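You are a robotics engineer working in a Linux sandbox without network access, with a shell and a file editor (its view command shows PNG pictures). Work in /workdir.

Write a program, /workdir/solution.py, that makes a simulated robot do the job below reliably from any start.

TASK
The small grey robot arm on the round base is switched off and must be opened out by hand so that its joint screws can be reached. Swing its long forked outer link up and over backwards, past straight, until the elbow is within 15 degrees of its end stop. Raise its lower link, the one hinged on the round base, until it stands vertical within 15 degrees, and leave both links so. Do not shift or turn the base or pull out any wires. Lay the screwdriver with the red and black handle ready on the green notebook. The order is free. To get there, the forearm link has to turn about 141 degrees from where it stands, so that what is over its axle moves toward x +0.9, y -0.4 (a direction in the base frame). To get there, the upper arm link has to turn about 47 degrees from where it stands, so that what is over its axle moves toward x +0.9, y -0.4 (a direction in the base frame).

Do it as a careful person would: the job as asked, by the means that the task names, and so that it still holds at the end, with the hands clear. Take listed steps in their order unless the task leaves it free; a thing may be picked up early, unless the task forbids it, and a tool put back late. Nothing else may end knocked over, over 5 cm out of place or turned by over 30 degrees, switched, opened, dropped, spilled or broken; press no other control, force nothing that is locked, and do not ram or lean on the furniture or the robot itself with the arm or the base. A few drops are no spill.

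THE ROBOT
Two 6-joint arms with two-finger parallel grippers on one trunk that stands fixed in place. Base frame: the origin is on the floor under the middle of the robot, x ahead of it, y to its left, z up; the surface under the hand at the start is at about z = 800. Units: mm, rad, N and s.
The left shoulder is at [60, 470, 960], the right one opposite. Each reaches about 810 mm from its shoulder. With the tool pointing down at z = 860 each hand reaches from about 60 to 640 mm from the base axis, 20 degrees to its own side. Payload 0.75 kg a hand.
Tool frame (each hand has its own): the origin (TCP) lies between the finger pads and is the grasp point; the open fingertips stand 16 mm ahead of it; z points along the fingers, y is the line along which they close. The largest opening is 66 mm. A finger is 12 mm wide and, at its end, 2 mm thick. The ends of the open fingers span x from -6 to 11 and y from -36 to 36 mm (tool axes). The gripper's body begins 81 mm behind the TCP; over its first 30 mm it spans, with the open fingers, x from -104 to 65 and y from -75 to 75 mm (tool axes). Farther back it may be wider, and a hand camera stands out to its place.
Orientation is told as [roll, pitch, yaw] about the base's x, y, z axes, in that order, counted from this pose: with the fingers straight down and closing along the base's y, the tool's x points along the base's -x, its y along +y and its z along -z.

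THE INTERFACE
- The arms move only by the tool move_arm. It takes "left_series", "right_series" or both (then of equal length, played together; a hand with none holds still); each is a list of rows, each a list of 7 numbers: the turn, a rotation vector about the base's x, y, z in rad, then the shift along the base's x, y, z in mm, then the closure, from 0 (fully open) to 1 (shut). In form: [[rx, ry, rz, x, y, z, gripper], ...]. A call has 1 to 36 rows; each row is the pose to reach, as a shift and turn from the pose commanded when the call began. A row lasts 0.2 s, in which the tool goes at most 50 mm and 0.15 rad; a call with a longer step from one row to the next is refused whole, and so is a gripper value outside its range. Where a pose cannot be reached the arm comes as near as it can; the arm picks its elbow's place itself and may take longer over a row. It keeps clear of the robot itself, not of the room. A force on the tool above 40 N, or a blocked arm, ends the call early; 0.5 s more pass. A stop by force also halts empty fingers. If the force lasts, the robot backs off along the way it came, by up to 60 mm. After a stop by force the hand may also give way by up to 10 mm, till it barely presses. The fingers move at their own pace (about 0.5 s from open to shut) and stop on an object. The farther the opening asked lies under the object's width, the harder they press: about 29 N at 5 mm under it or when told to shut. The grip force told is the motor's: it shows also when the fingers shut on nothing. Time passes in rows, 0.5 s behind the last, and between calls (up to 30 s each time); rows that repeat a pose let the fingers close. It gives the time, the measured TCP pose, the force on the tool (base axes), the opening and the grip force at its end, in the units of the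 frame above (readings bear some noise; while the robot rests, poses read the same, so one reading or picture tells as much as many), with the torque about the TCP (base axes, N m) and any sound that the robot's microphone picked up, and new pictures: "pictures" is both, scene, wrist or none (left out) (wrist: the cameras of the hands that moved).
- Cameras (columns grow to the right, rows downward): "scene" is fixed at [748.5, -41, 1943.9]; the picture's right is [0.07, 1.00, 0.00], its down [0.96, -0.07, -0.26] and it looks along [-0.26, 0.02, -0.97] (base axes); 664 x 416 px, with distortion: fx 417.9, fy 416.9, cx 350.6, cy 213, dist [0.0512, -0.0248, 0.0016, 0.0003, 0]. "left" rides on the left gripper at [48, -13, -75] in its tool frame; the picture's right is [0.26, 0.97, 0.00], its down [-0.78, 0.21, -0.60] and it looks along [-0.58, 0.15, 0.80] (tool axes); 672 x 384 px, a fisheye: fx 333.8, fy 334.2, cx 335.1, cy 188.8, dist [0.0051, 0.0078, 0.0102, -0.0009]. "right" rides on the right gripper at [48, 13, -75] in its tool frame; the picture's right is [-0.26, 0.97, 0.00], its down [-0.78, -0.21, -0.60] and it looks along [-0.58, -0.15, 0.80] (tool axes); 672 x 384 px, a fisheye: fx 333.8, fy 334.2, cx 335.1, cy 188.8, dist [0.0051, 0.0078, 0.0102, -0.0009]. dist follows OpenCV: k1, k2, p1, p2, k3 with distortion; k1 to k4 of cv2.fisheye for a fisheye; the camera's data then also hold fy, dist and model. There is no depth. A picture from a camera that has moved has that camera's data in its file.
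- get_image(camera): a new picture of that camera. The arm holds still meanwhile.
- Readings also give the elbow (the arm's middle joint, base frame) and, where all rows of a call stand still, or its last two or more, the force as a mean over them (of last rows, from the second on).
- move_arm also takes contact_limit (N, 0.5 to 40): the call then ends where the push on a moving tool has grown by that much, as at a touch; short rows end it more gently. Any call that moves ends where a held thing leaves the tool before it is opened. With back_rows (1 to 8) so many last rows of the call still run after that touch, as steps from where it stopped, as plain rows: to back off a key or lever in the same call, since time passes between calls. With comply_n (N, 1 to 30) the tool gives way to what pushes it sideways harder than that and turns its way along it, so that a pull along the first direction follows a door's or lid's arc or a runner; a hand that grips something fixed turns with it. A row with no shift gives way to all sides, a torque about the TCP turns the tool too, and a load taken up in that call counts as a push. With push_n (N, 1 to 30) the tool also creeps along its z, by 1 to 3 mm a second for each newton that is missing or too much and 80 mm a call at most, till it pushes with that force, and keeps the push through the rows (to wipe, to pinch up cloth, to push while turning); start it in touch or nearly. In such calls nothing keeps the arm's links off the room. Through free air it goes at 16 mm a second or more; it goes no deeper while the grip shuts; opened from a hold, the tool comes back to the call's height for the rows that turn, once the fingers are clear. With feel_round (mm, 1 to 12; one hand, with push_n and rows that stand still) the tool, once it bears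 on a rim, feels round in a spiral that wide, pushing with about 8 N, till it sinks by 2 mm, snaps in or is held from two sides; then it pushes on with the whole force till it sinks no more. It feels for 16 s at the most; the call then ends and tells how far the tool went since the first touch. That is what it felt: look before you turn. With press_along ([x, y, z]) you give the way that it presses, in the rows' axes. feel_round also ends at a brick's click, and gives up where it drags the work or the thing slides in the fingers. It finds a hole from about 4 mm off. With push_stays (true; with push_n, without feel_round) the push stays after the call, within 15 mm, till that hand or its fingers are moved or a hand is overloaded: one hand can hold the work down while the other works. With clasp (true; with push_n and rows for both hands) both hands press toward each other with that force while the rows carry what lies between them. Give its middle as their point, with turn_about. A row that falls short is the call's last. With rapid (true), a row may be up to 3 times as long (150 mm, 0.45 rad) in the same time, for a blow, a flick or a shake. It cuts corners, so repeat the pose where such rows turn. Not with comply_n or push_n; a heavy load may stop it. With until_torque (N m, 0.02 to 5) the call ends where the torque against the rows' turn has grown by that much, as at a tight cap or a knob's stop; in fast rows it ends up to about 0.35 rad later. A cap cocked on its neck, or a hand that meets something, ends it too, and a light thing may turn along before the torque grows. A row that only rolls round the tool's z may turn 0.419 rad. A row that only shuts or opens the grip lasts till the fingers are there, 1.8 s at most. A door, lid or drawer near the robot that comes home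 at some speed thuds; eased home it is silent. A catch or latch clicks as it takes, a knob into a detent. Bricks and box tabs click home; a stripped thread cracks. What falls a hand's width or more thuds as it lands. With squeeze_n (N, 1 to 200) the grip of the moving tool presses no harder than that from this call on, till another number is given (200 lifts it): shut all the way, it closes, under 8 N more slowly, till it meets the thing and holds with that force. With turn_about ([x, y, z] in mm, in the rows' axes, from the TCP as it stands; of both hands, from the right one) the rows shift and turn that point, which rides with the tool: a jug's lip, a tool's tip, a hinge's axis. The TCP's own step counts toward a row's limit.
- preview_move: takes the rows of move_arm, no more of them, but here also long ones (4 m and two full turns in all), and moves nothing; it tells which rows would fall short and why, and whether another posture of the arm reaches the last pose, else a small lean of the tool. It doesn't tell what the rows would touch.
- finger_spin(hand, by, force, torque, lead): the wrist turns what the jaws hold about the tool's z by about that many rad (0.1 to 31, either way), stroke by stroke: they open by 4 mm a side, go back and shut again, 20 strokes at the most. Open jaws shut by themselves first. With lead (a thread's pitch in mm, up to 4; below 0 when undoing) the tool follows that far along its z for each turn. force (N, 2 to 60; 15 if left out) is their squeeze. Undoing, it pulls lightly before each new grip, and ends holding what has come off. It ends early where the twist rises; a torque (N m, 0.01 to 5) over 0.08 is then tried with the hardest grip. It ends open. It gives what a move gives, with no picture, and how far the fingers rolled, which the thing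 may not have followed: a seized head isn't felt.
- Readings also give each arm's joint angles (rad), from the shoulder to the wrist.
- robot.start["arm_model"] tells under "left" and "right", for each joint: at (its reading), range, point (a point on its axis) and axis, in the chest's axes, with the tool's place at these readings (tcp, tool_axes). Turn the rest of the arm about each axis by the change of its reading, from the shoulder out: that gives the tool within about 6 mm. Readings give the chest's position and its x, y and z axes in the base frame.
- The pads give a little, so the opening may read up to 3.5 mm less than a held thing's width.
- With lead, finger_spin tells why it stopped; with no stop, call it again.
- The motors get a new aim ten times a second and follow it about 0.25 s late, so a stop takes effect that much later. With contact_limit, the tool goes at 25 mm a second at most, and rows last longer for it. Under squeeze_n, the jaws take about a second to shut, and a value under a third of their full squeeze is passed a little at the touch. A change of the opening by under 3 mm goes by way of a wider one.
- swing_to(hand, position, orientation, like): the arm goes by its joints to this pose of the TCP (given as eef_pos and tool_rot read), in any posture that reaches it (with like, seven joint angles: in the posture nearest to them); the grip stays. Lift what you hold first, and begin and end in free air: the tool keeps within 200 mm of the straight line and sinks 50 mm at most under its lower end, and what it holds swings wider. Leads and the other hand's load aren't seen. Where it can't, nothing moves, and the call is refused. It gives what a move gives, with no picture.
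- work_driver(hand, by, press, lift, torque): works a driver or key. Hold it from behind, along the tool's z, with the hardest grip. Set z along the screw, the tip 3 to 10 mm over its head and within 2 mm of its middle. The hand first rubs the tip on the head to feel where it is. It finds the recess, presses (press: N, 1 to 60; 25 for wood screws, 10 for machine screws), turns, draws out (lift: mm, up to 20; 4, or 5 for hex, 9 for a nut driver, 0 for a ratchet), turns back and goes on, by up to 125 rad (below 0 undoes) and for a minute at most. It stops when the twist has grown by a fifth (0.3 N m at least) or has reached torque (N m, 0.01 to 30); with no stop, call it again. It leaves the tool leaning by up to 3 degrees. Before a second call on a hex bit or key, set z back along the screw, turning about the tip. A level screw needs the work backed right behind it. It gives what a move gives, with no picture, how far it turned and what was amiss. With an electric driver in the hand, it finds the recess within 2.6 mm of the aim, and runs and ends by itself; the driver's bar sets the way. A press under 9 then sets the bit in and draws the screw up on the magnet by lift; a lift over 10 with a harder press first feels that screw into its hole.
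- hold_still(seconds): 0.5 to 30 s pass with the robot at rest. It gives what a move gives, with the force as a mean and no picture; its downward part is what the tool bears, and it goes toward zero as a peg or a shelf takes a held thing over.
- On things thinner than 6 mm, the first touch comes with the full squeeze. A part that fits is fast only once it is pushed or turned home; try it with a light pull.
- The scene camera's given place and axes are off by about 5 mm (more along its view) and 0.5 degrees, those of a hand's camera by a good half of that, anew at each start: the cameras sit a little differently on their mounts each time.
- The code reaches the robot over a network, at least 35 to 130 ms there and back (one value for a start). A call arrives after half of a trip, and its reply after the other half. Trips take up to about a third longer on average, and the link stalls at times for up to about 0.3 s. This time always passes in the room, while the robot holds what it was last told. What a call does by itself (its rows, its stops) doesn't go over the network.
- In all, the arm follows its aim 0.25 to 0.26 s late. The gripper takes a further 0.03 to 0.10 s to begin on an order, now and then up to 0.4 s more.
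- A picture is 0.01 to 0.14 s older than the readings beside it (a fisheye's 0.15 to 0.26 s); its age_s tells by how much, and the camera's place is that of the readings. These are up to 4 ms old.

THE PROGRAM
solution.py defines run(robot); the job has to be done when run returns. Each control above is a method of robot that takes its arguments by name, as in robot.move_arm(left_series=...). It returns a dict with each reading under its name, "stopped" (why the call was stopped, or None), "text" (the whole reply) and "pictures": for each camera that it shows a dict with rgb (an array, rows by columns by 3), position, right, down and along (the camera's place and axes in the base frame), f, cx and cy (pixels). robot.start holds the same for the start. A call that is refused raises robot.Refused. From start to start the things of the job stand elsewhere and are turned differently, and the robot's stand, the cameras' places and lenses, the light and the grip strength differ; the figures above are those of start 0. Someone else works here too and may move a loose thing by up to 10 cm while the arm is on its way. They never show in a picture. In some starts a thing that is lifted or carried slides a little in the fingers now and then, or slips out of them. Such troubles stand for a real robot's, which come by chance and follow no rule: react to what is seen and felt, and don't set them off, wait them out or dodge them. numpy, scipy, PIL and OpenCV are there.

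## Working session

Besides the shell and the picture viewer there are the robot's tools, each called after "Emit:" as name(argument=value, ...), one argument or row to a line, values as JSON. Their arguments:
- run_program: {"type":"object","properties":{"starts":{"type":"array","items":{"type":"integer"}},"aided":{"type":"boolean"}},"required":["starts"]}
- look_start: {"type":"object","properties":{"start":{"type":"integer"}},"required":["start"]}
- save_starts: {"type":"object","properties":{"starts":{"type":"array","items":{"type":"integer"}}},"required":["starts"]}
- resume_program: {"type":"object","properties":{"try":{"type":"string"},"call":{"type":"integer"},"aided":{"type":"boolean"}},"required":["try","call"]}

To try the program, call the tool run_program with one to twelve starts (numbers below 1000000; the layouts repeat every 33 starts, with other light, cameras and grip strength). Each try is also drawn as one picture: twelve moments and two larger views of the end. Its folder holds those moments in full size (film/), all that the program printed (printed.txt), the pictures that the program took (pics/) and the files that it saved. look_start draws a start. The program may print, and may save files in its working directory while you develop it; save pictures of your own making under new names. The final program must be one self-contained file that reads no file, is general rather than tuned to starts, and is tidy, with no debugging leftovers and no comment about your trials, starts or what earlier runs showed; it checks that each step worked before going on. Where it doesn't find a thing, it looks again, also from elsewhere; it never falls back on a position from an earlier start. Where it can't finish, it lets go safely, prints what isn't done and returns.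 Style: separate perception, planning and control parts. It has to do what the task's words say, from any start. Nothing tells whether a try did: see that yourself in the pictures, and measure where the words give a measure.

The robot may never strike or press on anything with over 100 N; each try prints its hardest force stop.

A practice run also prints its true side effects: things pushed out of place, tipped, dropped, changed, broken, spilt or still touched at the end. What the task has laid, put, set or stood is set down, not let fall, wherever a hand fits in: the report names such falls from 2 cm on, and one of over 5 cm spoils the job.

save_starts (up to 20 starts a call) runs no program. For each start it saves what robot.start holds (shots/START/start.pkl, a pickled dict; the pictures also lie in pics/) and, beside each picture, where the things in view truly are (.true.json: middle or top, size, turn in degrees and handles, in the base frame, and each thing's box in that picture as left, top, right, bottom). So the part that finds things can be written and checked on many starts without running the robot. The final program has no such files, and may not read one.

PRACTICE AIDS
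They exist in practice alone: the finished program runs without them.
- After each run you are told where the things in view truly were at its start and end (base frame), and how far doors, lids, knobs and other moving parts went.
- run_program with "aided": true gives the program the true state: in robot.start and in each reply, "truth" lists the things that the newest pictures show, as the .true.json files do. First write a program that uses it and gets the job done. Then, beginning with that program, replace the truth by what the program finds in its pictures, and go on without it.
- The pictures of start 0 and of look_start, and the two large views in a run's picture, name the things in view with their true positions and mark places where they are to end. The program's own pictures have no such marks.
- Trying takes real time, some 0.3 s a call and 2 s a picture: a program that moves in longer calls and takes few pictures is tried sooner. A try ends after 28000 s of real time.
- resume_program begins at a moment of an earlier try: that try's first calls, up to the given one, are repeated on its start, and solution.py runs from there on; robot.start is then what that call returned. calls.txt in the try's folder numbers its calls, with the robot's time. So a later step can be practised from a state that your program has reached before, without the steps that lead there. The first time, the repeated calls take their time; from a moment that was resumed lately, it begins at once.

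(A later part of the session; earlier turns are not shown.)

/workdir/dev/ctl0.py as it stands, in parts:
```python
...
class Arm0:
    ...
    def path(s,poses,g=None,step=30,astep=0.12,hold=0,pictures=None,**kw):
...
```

View /workdir/runs/003_start0/film.png

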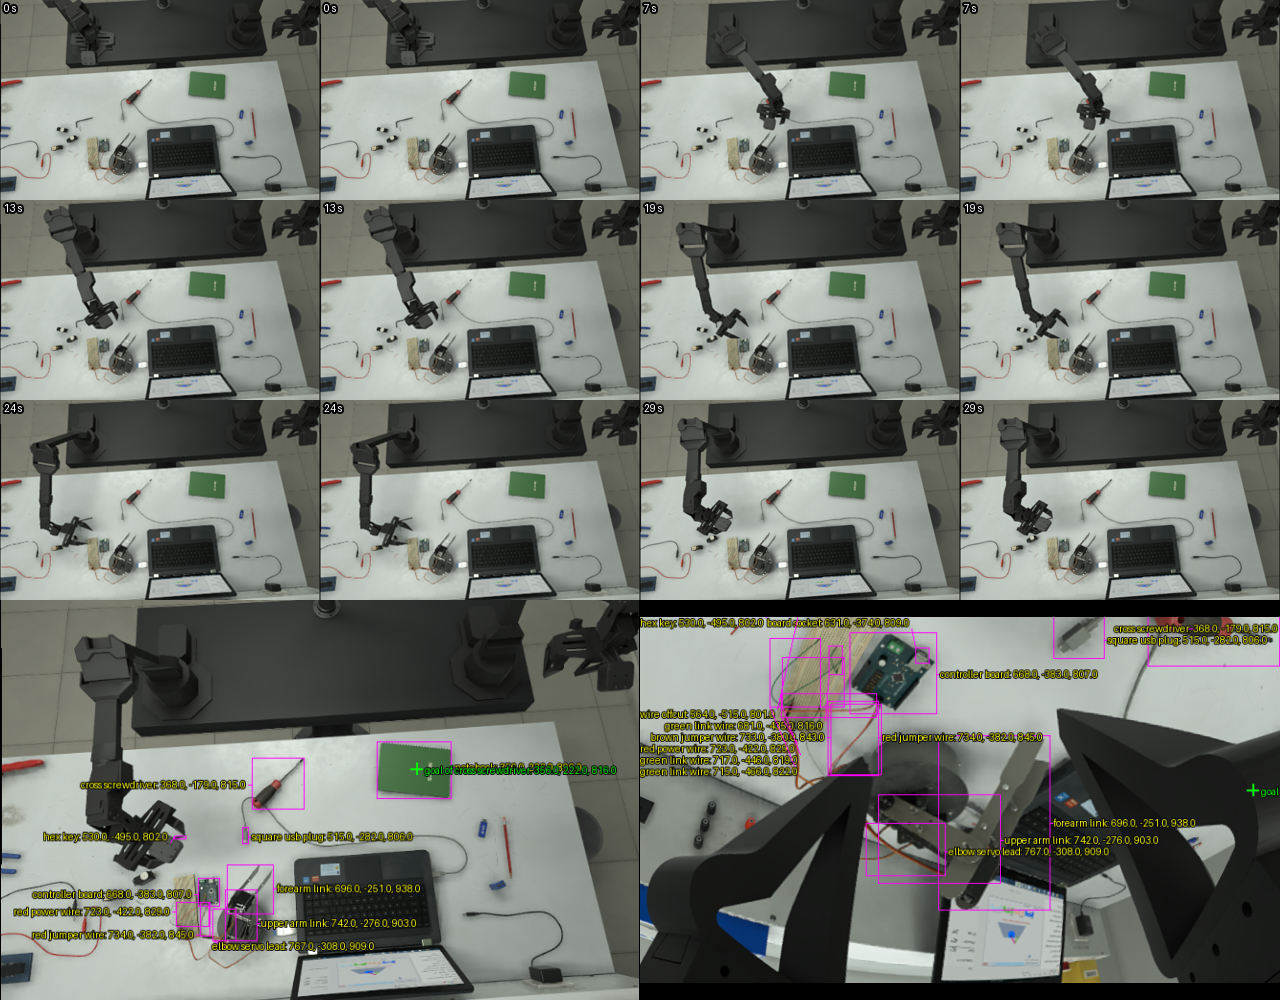

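```bash
cd /workdir; cat > dev/mont.py <<'E'
import sys,glob
from PIL import Image,ImageDraw
def mont(files,out,cols=3,rot=True,scale=1,crop=None):
    ims=[]
    for f in files:
        im=Image.open(f).convert('RGB')
        if rot and 'scene' not in f and 'film' not in f: im=im.rotate(180)
        if crop: im=im.crop(crop)
        if scale!=1: im=im.resize((int(im.width*scale),int(im.height*scale)),Image.BICUBIC)
        ImageDraw.Draw(im).text((3,3),'/'.join(f.split('/')[-3::2]),fill=(255,255,0));ims.append(im)
    w=max(i.width for i in ims);h=max(i.height for i in ims)
    W=Image.new('RGB',(w*cols,h*((len(ims)+cols-1)//cols)))
    for i,im in enumerate(ims): W.paste(im,(i%cols*w,i//cols*h))
    W.save(out)
if __name__=='__main__':
    mont(sys.argv[2:],'/workdir/pics/v.png',cols=int(sys.argv[1]))
E
python3 dev/mont.py 3 $(ls runs/003_start0/pics/*right.png | tail -14)
```

```text
(no output)
```

View /workdir/pics/v.png

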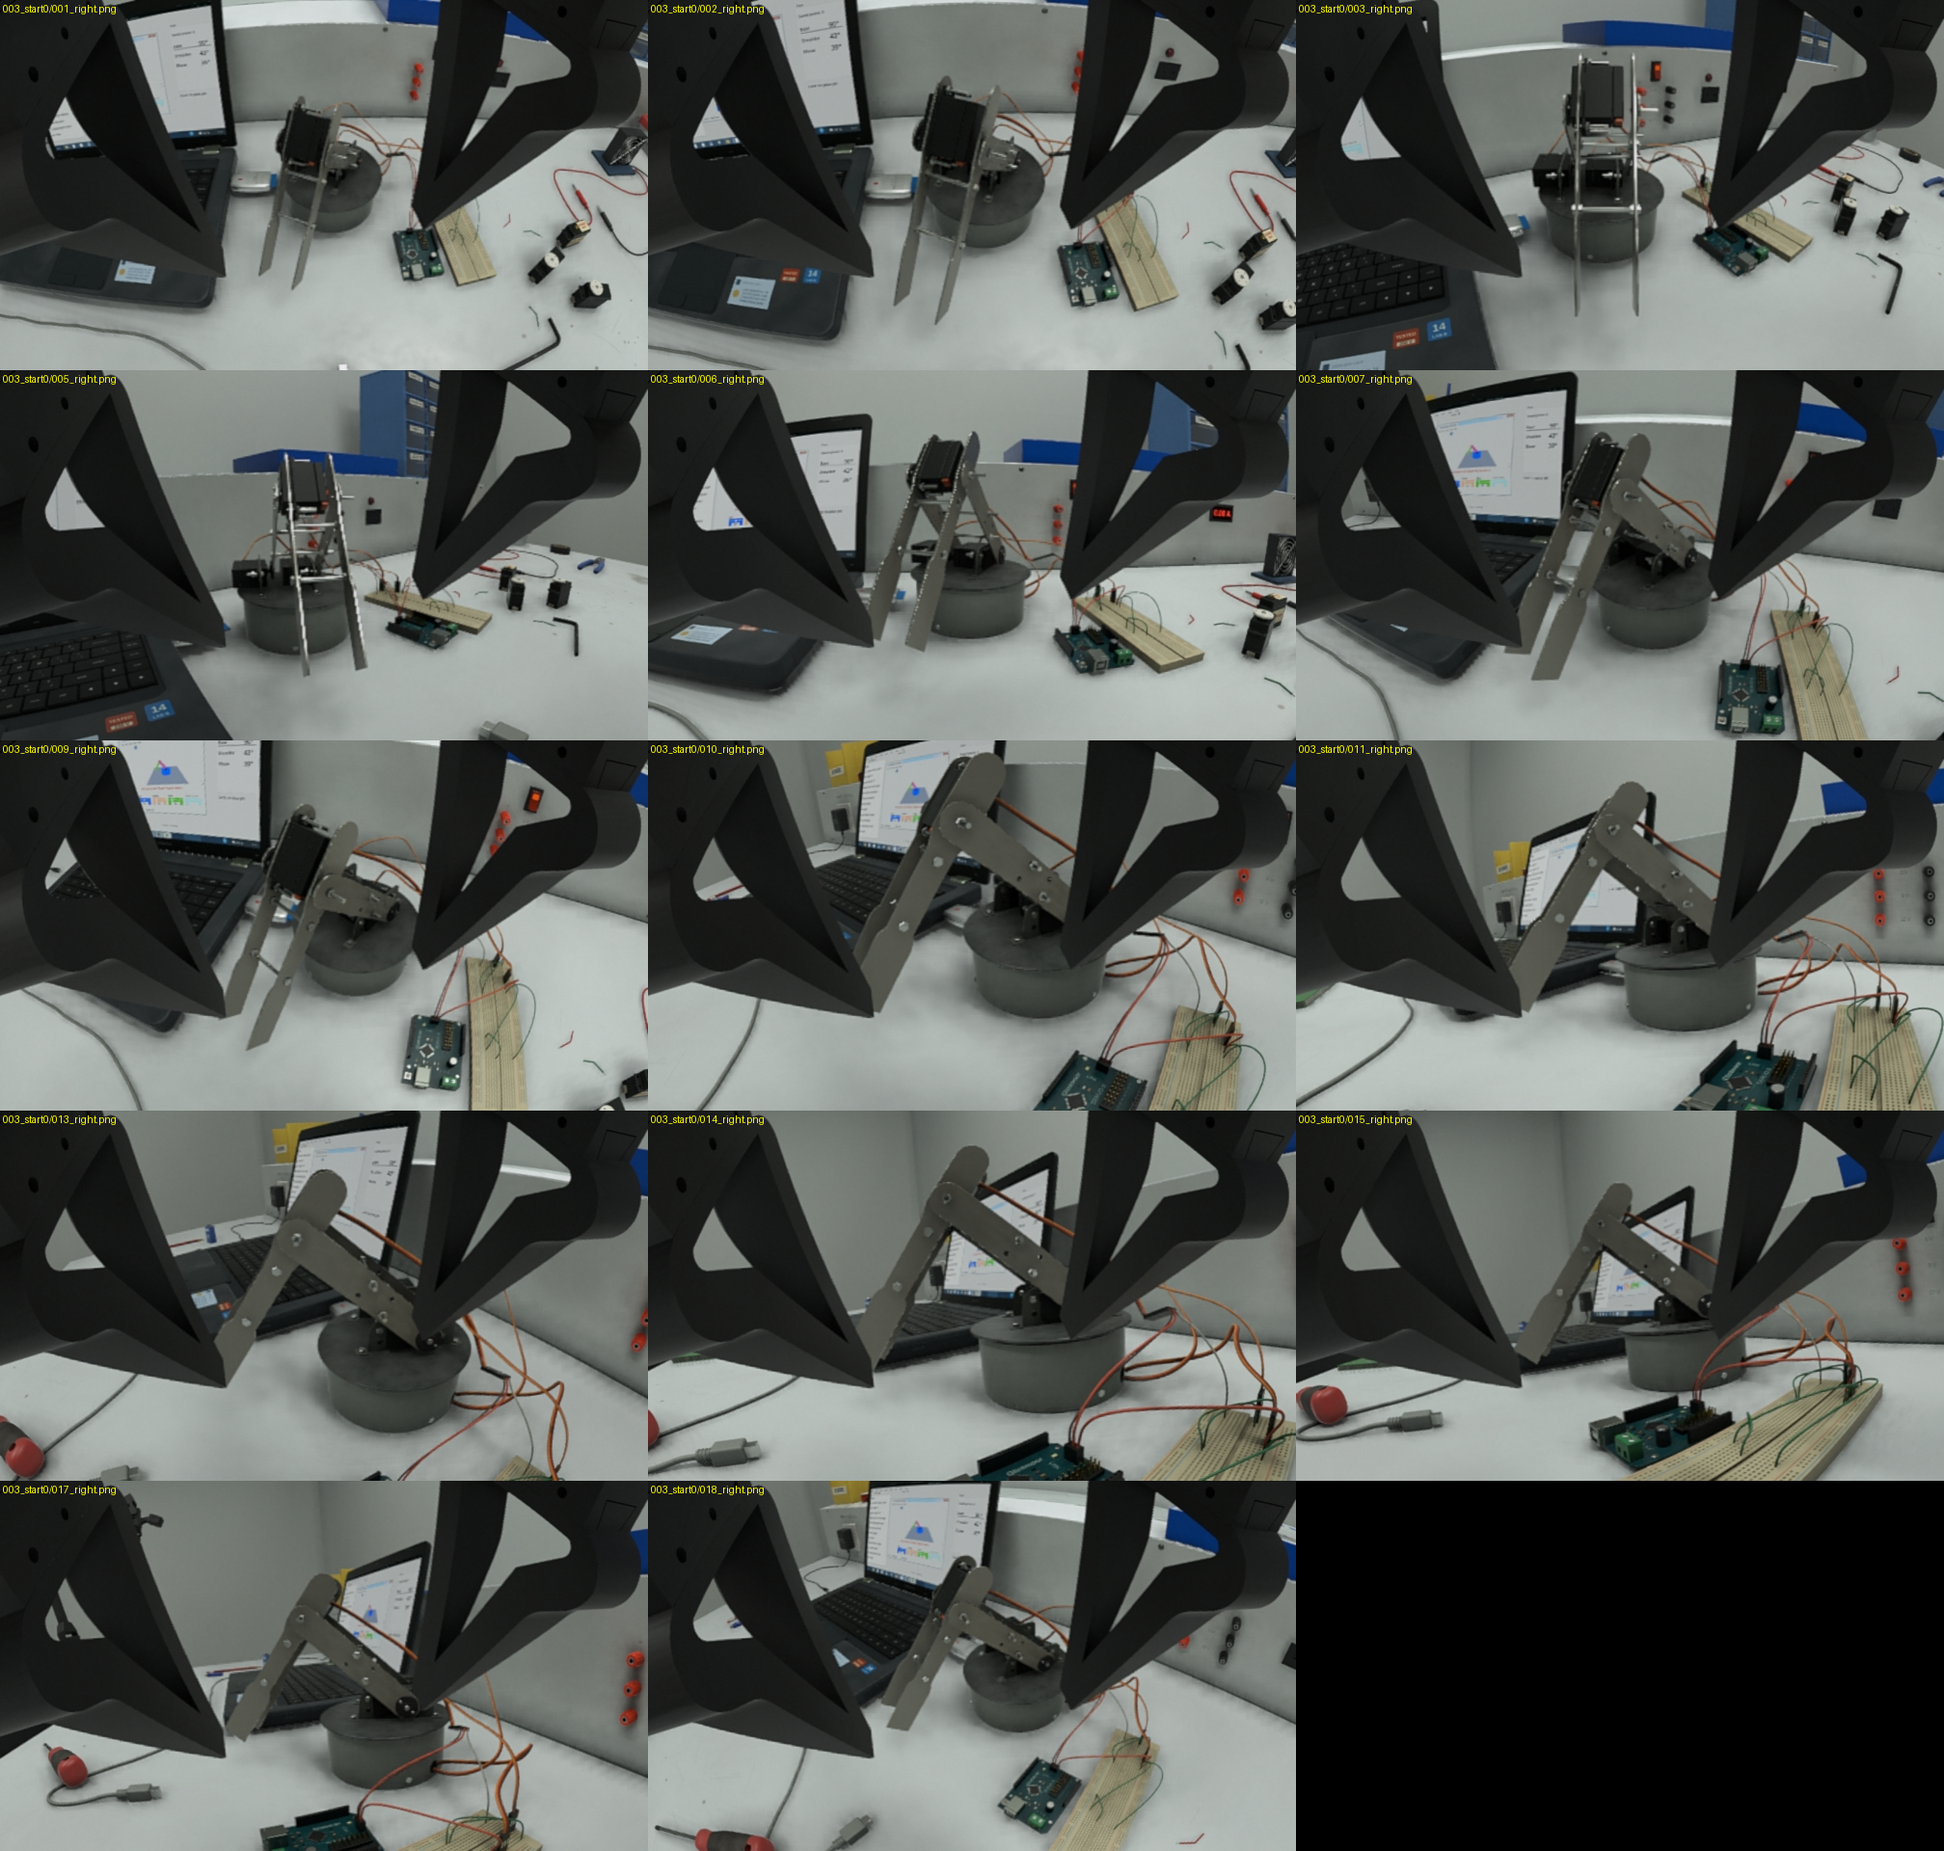

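```bash
cd /workdir; python3 -c "
import sys;sys.path.insert(0,'dev')
from mont import mont
mont([f'runs/003_start0/pics/{i:03d}_right.png' for i in (3,6,7,14)],'pics/v.png',cols=2,scale=2.6,crop=(180,20,520,350))"
python3 - <<'E'
import pickle
L=pickle.load(open('/workdir/runs/003_start0/log.pkl','rb'))
seen={}
for r in L:
    for t in r['truth']: seen[t['name']]=t
for t in seen.values(): print(t)
E
```

```text
{'name': 'forearm link', 'centre': [696.0, -251.0, 938.0], 'handles': [[642.0, -231.0, 862.0]], 'moves': 'turns', 'axis': [0.43, 0.9, 0.0], 'pivot': [701.0, -254.0, 946.0], 'now': 39.0, 'shut_open': [0.0, 180.0]}
{'name': 'upper arm link', 'centre': [742.0, -276.0, 903.0], 'handles': [[722.0, -265.0, 924.0]], 'moves': 'turns', 'axis': [0.43, 0.9, 0.0], 'pivot': [779.0, -291.0, 866.0], 'now': 42.8, 'shut_open': [15.0, 165.0]}
{'name': 'cross screwdriver', 'centre': [368.0, -179.0, 815.0], 'size': [204.0, 34.0, 31.0], 'yaw': 134.0, 'tilt': 0, 'foot_top_z': [800.0, 831.0], 'handles': [[407.0, -220.0, 815.0]]}
{'name': 'notebook', 'centre': [356.0, 222.0, 806.0], 'size': [155.0, 210.0, 13.0], 'yaw': -10.0, 'tilt': 0, 'foot_top_z': [800.0, 813.0]}
{'name': 'square usb plug', 'centre': [515.0, -282.0, 806.0], 'size': [15.0, 12.0, 36.0], 'yaw': -90.0, 'tilt': 90, 'foot_top_z': [800.0, 812.0]}
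{'name': 'elbow servo lead', 'centre': [767.0, -308.0, 909.0], 'corners': [[792.0, -347.0, 861.0], [718.0, -271.0, 959.0], [718.0, -271.0, 959.0], [786.0, -356.0, 855.0]], 'top_z': 959.0}
{'name': 'board socket', 'centre': [631.0, -374.0, 809.0], 'moves': 'slides', 'axis': [1.0, 0.04, 0.0], 'now': -0.0, 'shut_open': [0.0, 0.0]}
{'name': 'arm turntable', 'centre': [774.0, -272.0, 862.0], 'handles': [[734.0, -339.0, 851.0]], 'moves': 'turns', 'axis': [0.0, 0.0, 1.0], 'pivot': [762.0, -283.0, 850.0], 'now': 150.0, 'shut_open': [0.0, 180.0]}
{'name': 'controller board', 'centre': [668.0, -383.0, 807.0], 'size': [53.0, 69.0, 14.0], 'yaw': -88.0, 'tilt': 0, 'foot_top_z': [800.0, 814.0]}
{'name': 'red jumper wire', 'centre': [734.0, -382.0, 845.0], 'corners': [[776.0, -383.0, 861.0], [780.0, -378.0, 863.0], [697.0, -377.0, 819.0], [697.0, -377.0, 819.0]], 'top_z': 863.0}
{'name': 'brown jumper wire', 'centre': [733.0, -380.0, 843.0], 'corners': [[778.0, -377.0, 864.0], [696.0, -374.0, 819.0], [696.0, -374.0, 819.0], [774.0, -382.0, 861.0]], 'top_z': 864.0}
{'name': 'right arrow key', 'centre': [704.0, -110.0, 829.0], 'handles': [[704.0, -110.0, 830.0]], 'moves': 'slides', 'axis': [0.0, 0.0, -1.0], 'now': -0.0, 'shut_open': [0.0, 2.0]}
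{'name': 'small robot arm', 'centre': [762.0, -283.0, 824.0], 'size': [114.0, 114.0, 48.0], 'yaw': -86.0, 'tilt': 0, 'foot_top_z': [800.0, 848.0]}
{'name': 'shoulder servo lead', 'centre': [788.0, -365.0, 868.0], 'corners': [[809.0, -296.0, 873.0], [792.0, -289.0, 867.0], [777.0, -438.0, 832.0], [779.0, -437.0, 825.0]], 'top_z': 882.0}
{'name': 'down arrow key', 'centre': [704.0, -90.0, 829.0], 'handles': [[704.0, -90.0, 830.0]], 'moves': 'slides', 'axis': [0.0, 0.0, -1.0], 'now': -0.0, 'shut_open': [0.0, 2.0]}
{'name': 'red power wire', 'centre': [723.0, -422.0, 829.0], 'corners': [[750.0, -456.0, 827.0], [697.0, -380.0, 812.0], [697.0, -380.0, 812.0], [750.0, -456.0, 827.0]], 'top_z': 837.0}
{'name': 'end key', 'centre': [724.0, -110.0, 829.0], 'handles': [[724.0, -110.0, 830.0]], 'moves': 'slides', 'axis': [0.0, 0.0, -1.0], 'now': -0.0, 'shut_open': [0.0, 2.0]}
{'name': 'left arrow key', 'centre': [704.0, -71.0, 829.0], 'handles': [[704.0, -71.0, 830.0]], 'moves': 'slides', 'axis': [0.0, 0.0, -1.0], 'now': -0.0, 'shut_open': [0.0, 2.0]}
{'name': 'up arrow key', 'centre': [724.0, -90.0, 829.0], 'handles': [[724.0, -90.0, 830.0]], 'moves': 'slides', 'axis': [0.0, 0.0, -1.0], 'now': -0.0, 'shut_open': [0.0, 2.0]}
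{'name': 'page down key', 'centre': [743.0, -110.0, 829.0], 'handles': [[743.0, -110.0, 830.0]], 'moves': 'slides', 'axis': [0.0, 0.0, -1.0], 'now': -0.0, 'shut_open': [0.0, 2.0]}
{'name': 'second control key', 'centre': [704.0, -50.0, 829.0], 'handles': [[704.0, -50.0, 830.0]], 'moves': 'slides', 'axis': [0.0, 0.0, -1.0], 'now': -0.0, 'shut_open': [0.0, 2.0]}
{'name': 'second shift key', 'centre': [724.0, -64.0, 829.0], 'handles': [[724.0, -64.0, 830.0]], 'moves': 'slides', 'axis': [0.0, 0.0, -1.0], 'now': -0.0, 'shut_open': [0.0, 2.0]}
{'name': 'touchpad menu button', 'centre': [616.0, 17.0, 830.0], 'handles': [[616.0, 17.0, 831.0]], 'moves': 'slides', 'axis': [0.0, 0.0, -1.0], 'now': -0.0, 'shut_open': [0.0, 1.0]}
{'name': 'menu key', 'centre': [704.0, -28.0, 829.0], 'handles': [[704.0, -28.0, 830.0]], 'moves': 'slides', 'axis': [0.0, 0.0, -1.0], 'now': -0.0, 'shut_open': [0.0, 2.0]}
{'name': 'usb cable', 'centre': [542.0, 22.0, 803.0], 'corners': [[665.0, 308.0, 812.0], [601.0, 332.0, 802.0], [407.0, -272.0, 802.0], [497.0, -282.0, 806.0]], 'top_z': 818.0}
{'name': 'reset button', 'centre': [639.0, -362.0, 807.0], 'handles': [[639.0, -362.0, 808.0]], 'moves': 'slides', 'axis': [0.0, 0.0, -1.0], 'now': -0.0, 'shut_open': [0.0, 1.0]}
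{'name': 'green link wire', 'centre': [715.0, -466.0, 822.0], 'corners': [[746.0, -467.0, 825.0], [745.0, -451.0, 808.0], [672.0, -459.0, 808.0], [672.0, -459.0, 808.0]], 'top_z': 828.0}
{'name': 'hex key', 'centre': [530.0, -495.0, 802.0], 'size': [95.0, 36.0, 5.0], 'yaw': -80.0, 'tilt': 0, 'foot_top_z': [800.0, 805.0], 'handles': [[513.0, -488.0, 802.0]]}
{'name': 'breadboard', 'centre': [703.0, -441.0, 804.0], 'size': [55.0, 165.0, 8.0], 'yaw': -84.0, 'tilt': 0, 'foot_top_z': [800.0, 808.0]}
{'name': 'elbow lead socket', 'centre': [782.0, -373.0, 861.0], 'size': [8.0, 3.0, 12.0], 'yaw': -22.0, 'tilt': 109, 'foot_top_z': [856.0, 866.0]}
{'name': 'elbow servo plug', 'centre': [785.0, -361.0, 857.0], 'size': [8.0, 3.0, 12.0], 'yaw': -22.0, 'tilt': 109, 'foot_top_z': [852.0, 862.0]}
{'name': 'grey signal wire', 'centre': [774.0, -406.0, 841.0], 'corners': [[783.0, -379.0, 862.0], [783.0, -379.0, 862.0], [772.0, -420.0, 816.0], [772.0, -420.0, 808.0]], 'top_z': 862.0}
{'name': 'spare servo', 'centre': [620.0, -550.0, 821.0], 'size': [54.0, 20.0, 42.0], 'yaw': -65.0, 'tilt': 0, 'foot_top_z': [800.0, 841.0]}
{'name': 'wire offcut', 'centre': [564.0, -515.0, 801.0], 'size': [29.0, 12.0, 2.0], 'yaw': -10.0, 'tilt': 0, 'foot_top_z': [800.0, 802.0]}
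{'name': 'base servo plug', 'centre': [760.0, -450.0, 817.0], 'size': [3.0, 8.0, 16.0], 'yaw': -84.0, 'tilt': 0, 'foot_top_z': [809.0, 825.0]}
```

View /workdir/pics/v.png

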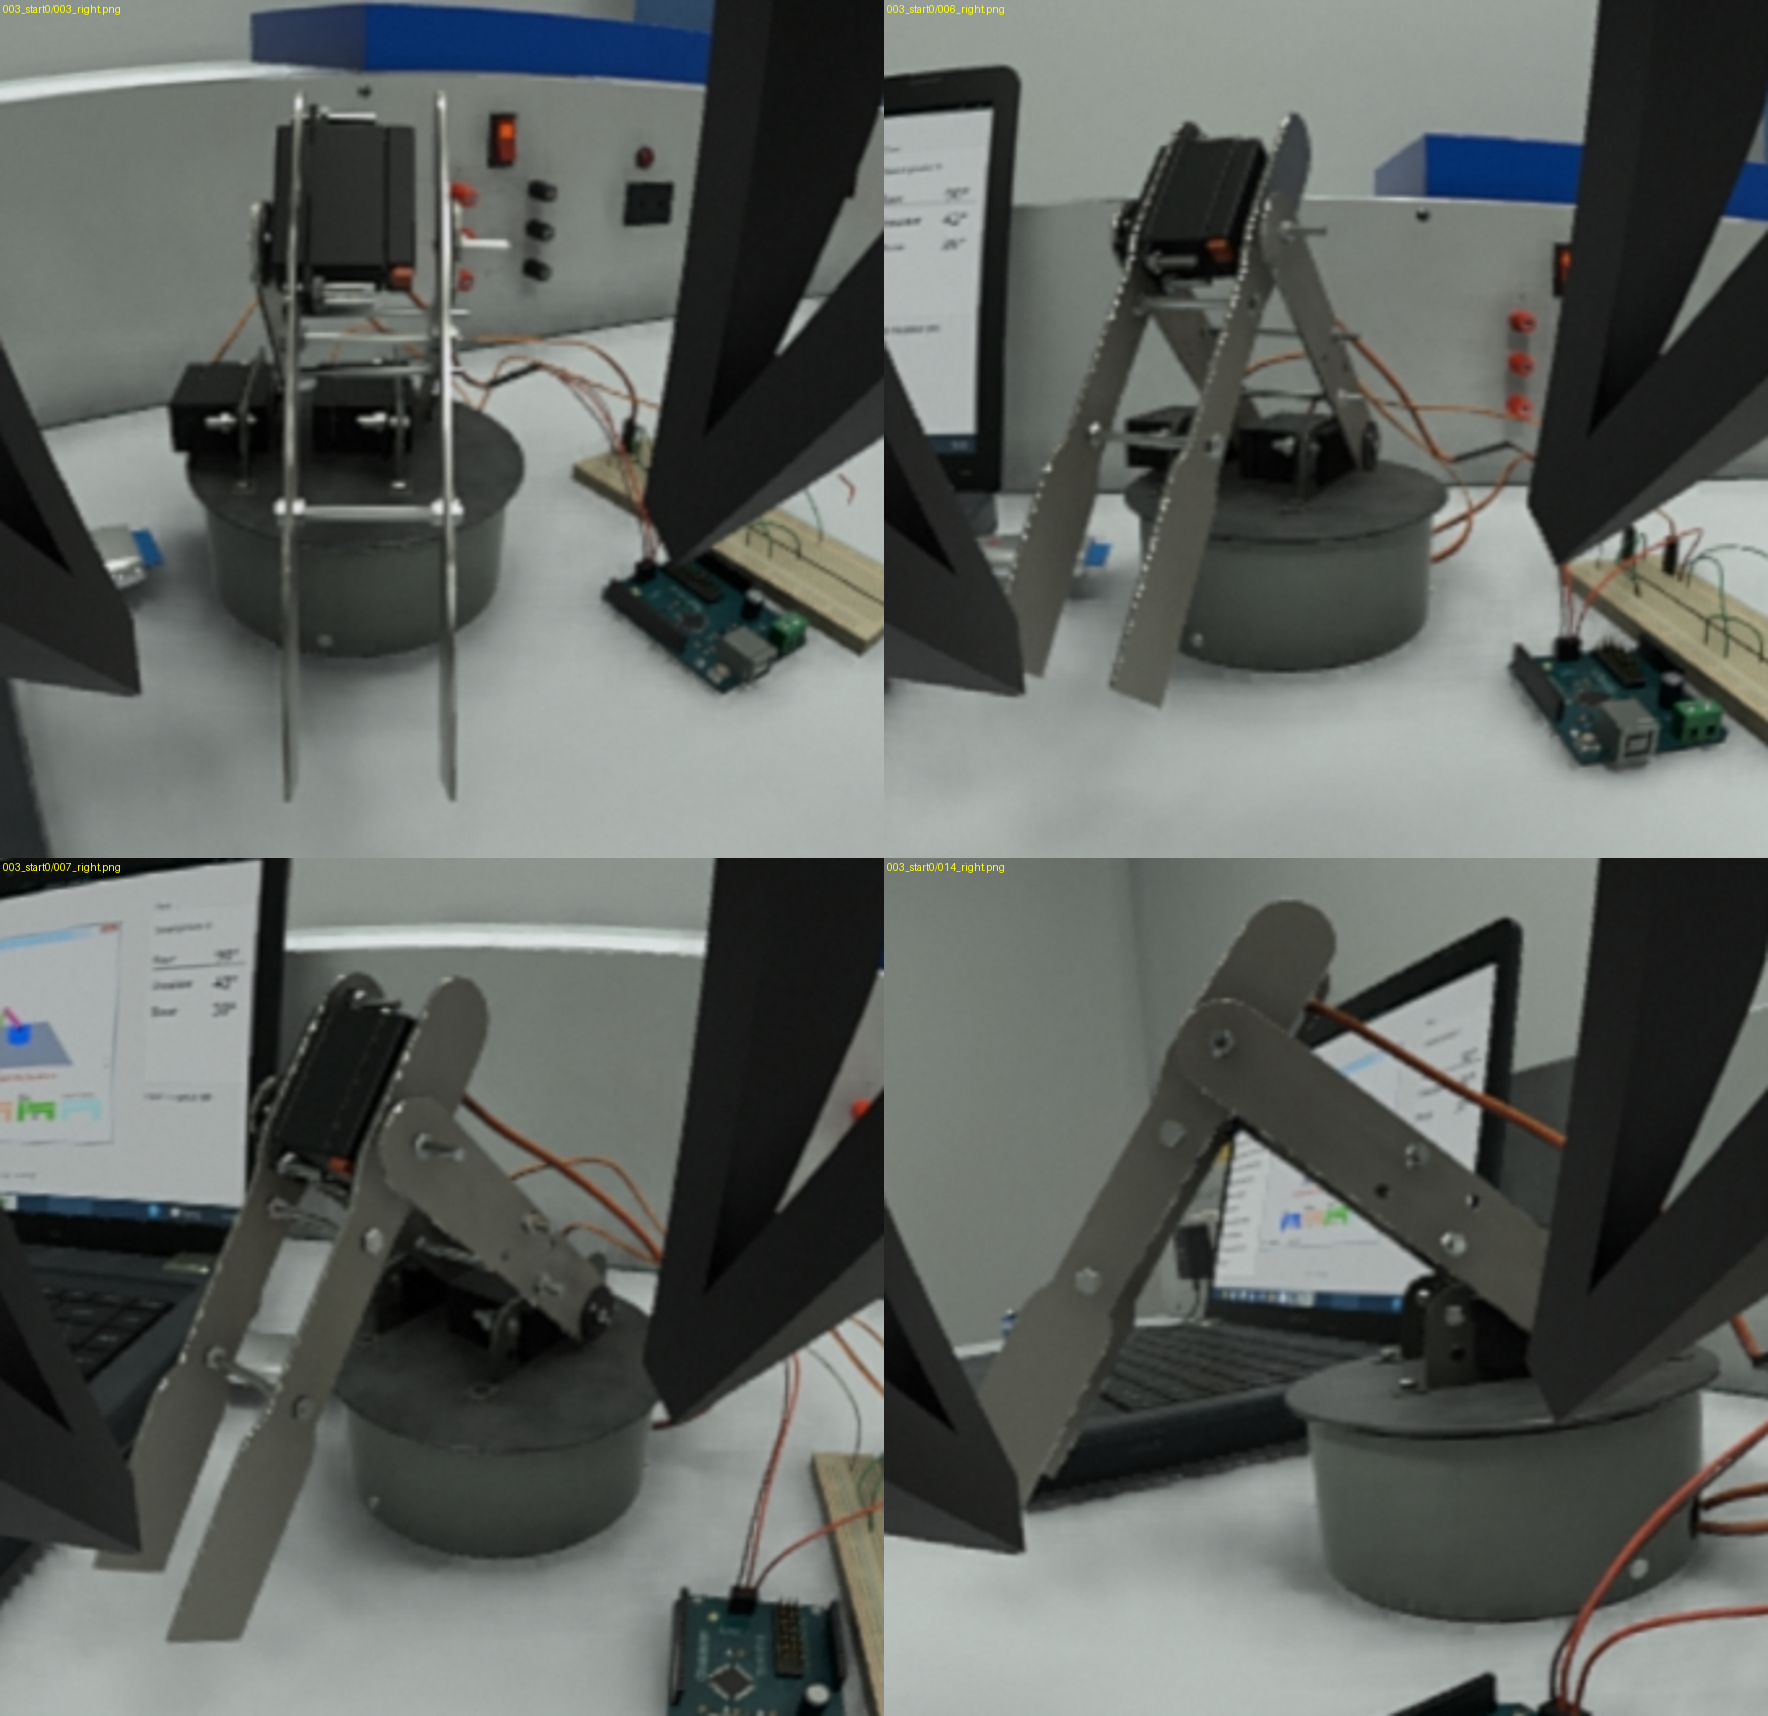

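```bash
cd /workdir/dev; cat > cam.py <<'E'
from kin import *
class Cam:
    def __init__(s,p):
        s.rgb=p['rgb'];s.p=np.array(p['position'],float)
        s.R=Rot.from_matrix(np.column_stack([p['right'],p['down'],p['along']])).as_matrix()
        s.f=np.array([p['f'],p.get('fy',p['f'])]);s.c=np.array([p['cx'],p['cy']]);s.d=np.array(p.get('dist',[0]*5),float);s.fish=p.get('model')=='fisheye'
    def pix(s,X):
        if s.fish:
            r=np.hypot(X[...,0],X[...,1])+1e-9;t=np.arctan2(r,X[...,2]);t2=t*t;d=s.d
            k=t*(1+t2*(d[0]+t2*(d[1]+t2*(d[2]+t2*d[3]))))/r
            return X[...,:2]*k[...,None]*s.f+s.c
        x=X[...,0]/X[...,2];y=X[...,1]/X[...,2];r2=np.minimum(x*x+y*y,1.5);k1,k2,p1,p2,k3=s.d
        k=1+r2*(k1+r2*(k2+r2*k3))
        return np.stack([x*k+2*p1*x*y+p2*(r2+2*x*x),y*k+p1*(r2+2*y*y)+2*p2*x*y],-1)*s.f+s.c
    def proj(s,P,R=None,p=None):
        return s.pix((np.asarray(P,float)-(s.p if p is None else p))@(s.R if R is None else R))
    def local_rays(s,uv):
        uv=np.asarray(uv,float).reshape(-1,1,2);K=np.array([[s.f[0],0,s.c[0]],[0,s.f[1],s.c[1]],[0,0,1]])
        n=(cv2.fisheye.undistortPoints(uv,K,s.d[:4]) if s.fish else cv2.undistortPoints(uv,K,s.d)).reshape(-1,2)
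        v=np.c_[n,np.ones(len(n))];return v/np.linalg.norm(v,axis=1,keepdims=True)
    def rays(s,uv): return s.local_rays(uv)@s.R.T
    def on_plane(s,uv,z):
        r=s.rays(uv);return s.p+r*((z-s.p[2])/r[:,2])[:,None]
E
cat > fm.py <<'E'
from cam import *
import pickle
ims=np.array([pickle.load(open(f'../shots/{s}/start.pkl','rb'))['pictures']['right']['rgb'].mean(2) for s in range(33)])
L=pickle.load(open('../runs/003_start0/log.pkl','rb'))
mx=np.max([r['pictures']['right']['rgb'].mean(2) for r in L],0)
cv2.imwrite('../pics/v.png',np.vstack([mx,ims.mean(0)]))
np.save('fmask.npy',mx<75)
E
python3 fm.py
```

```text
[ WARN:0@0.699] global loadsave.cpp:1063 imwrite_ Unsupported depth image for selected encoder is fallbacked to CV_8U.
```

View /workdir/pics/v.png

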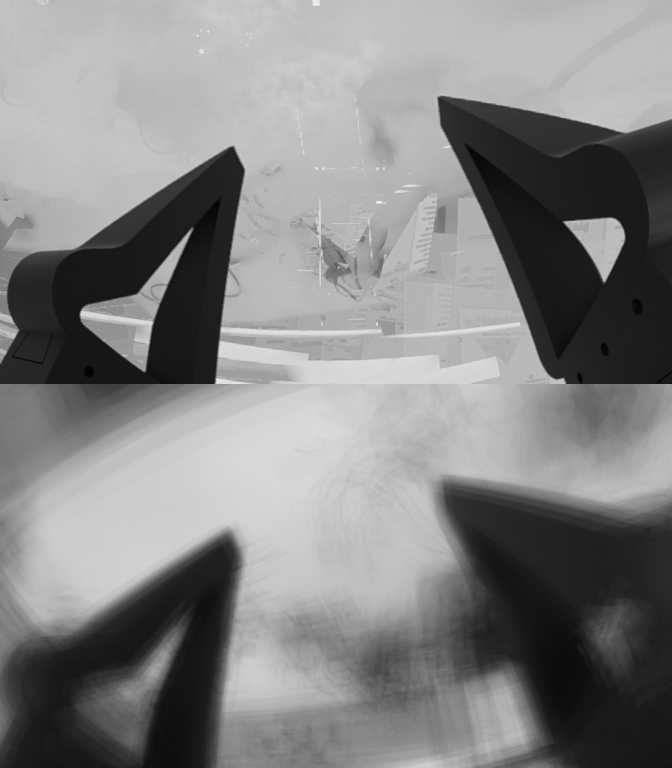

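```bash
cd /workdir/dev; cat > ba.py <<'E'
from cam import *
import pickle,sys,itertools
from scipy.optimize import least_squares
from scipy.sparse import lil_matrix
def tracks(cams,mask):
    sift=cv2.SIFT_create(contrastThreshold=0.02)
    F=[]
    for c in cams:
        g=cv2.resize(cv2.cvtColor(c.rgb,cv2.COLOR_RGB2GRAY),None,fx=2,fy=2,interpolation=cv2.INTER_CUBIC)
        k,d=sift.detectAndCompute(g,cv2.resize(mask,None,fx=2,fy=2))
        uv=(np.array([x.pt for x in k])-0.25+0.5)/2-0.5;F.append((uv,d,c.local_rays(uv)))
    par={}
    def find(a):
        while par.setdefault(a,a)!=a:a=par[a]
        return a
    for i,j in itertools.combinations(range(len(cams)),2):
        m=[a for a,b in cv2.BFMatcher().knnMatch(F[i][1],F[j][1],k=2) if a.distance<0.75*b.distance]
        if len(m)<15: continue
        a=np.array([x.queryIdx for x in m]);b=np.array([x.trainIdx for x in m])
        A=F[i][2][a];B=F[j][2][b]
        E,inl=cv2.findEssentialMat(A[:,:2]/A[:,2:],B[:,:2]/B[:,2:],np.eye(3),cv2.RANSAC,0.999,1.2/334)
        if inl is None or inl.sum()<14: continue
        for x,y in zip(a[inl[:,0]>0],b[inl[:,0]>0]): par[find((i,x))]=find((j,y))
    T={}
    for a in list(par): T.setdefault(find(a),[]).append(a)
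    return [[(i,F[i][0][x]) for i,x in t] for t in T.values() if len({i for i,_ in t})==len(t)>=2]
def tri(cams,t):
    A=np.zeros((3,3));b=np.zeros(3)
    for i,uv in t:
        r=cams[i].rays(uv)[0];M=np.eye(3)-np.outer(r,r);A+=M;b+=M@cams[i].p
    return np.linalg.solve(A+1e-9*np.eye(3),b)
if __name__=='__main__':
    L=pickle.load(open('../runs/003_start0/log.pkl','rb'))
    cams=[Cam(r['pictures']['right']) for r in L]
    mask=255-cv2.dilate((np.load('fmask.npy')*255).astype(np.uint8),np.ones((9,9)))
    T=tracks(cams,mask);print(len(T),np.bincount([i for t in T for i,_ in t]))
    pickle.dump(T,open('T.pkl','wb'))
E
python3 ba.py
cd ..; python3 - <<'E'
from PIL import Image,ImageDraw
def grid(f,box,sc):
    im=Image.open(f).convert('RGB').rotate(180).crop(box).resize(((box[2]-box[0])*sc,(box[3]-box[1])*sc),Image.BICUBIC)
    return im.point(lambda v:min(255,int(255*(v/200)**0.8)))
W=Image.new('RGB',(1980,1700))
for n,i in enumerate((2,5,9,11,17,18)):
    W.paste(grid(f'runs/003_start0/pics/{i:03d}_right.png',(220,50,440,333),3),(n%3*660,n//3*850))
W.save('pics/v.png')
E
```

```text
896 [ 72 264 246 105  75  67 208 204 163 111  91 118 103  73 175]
```

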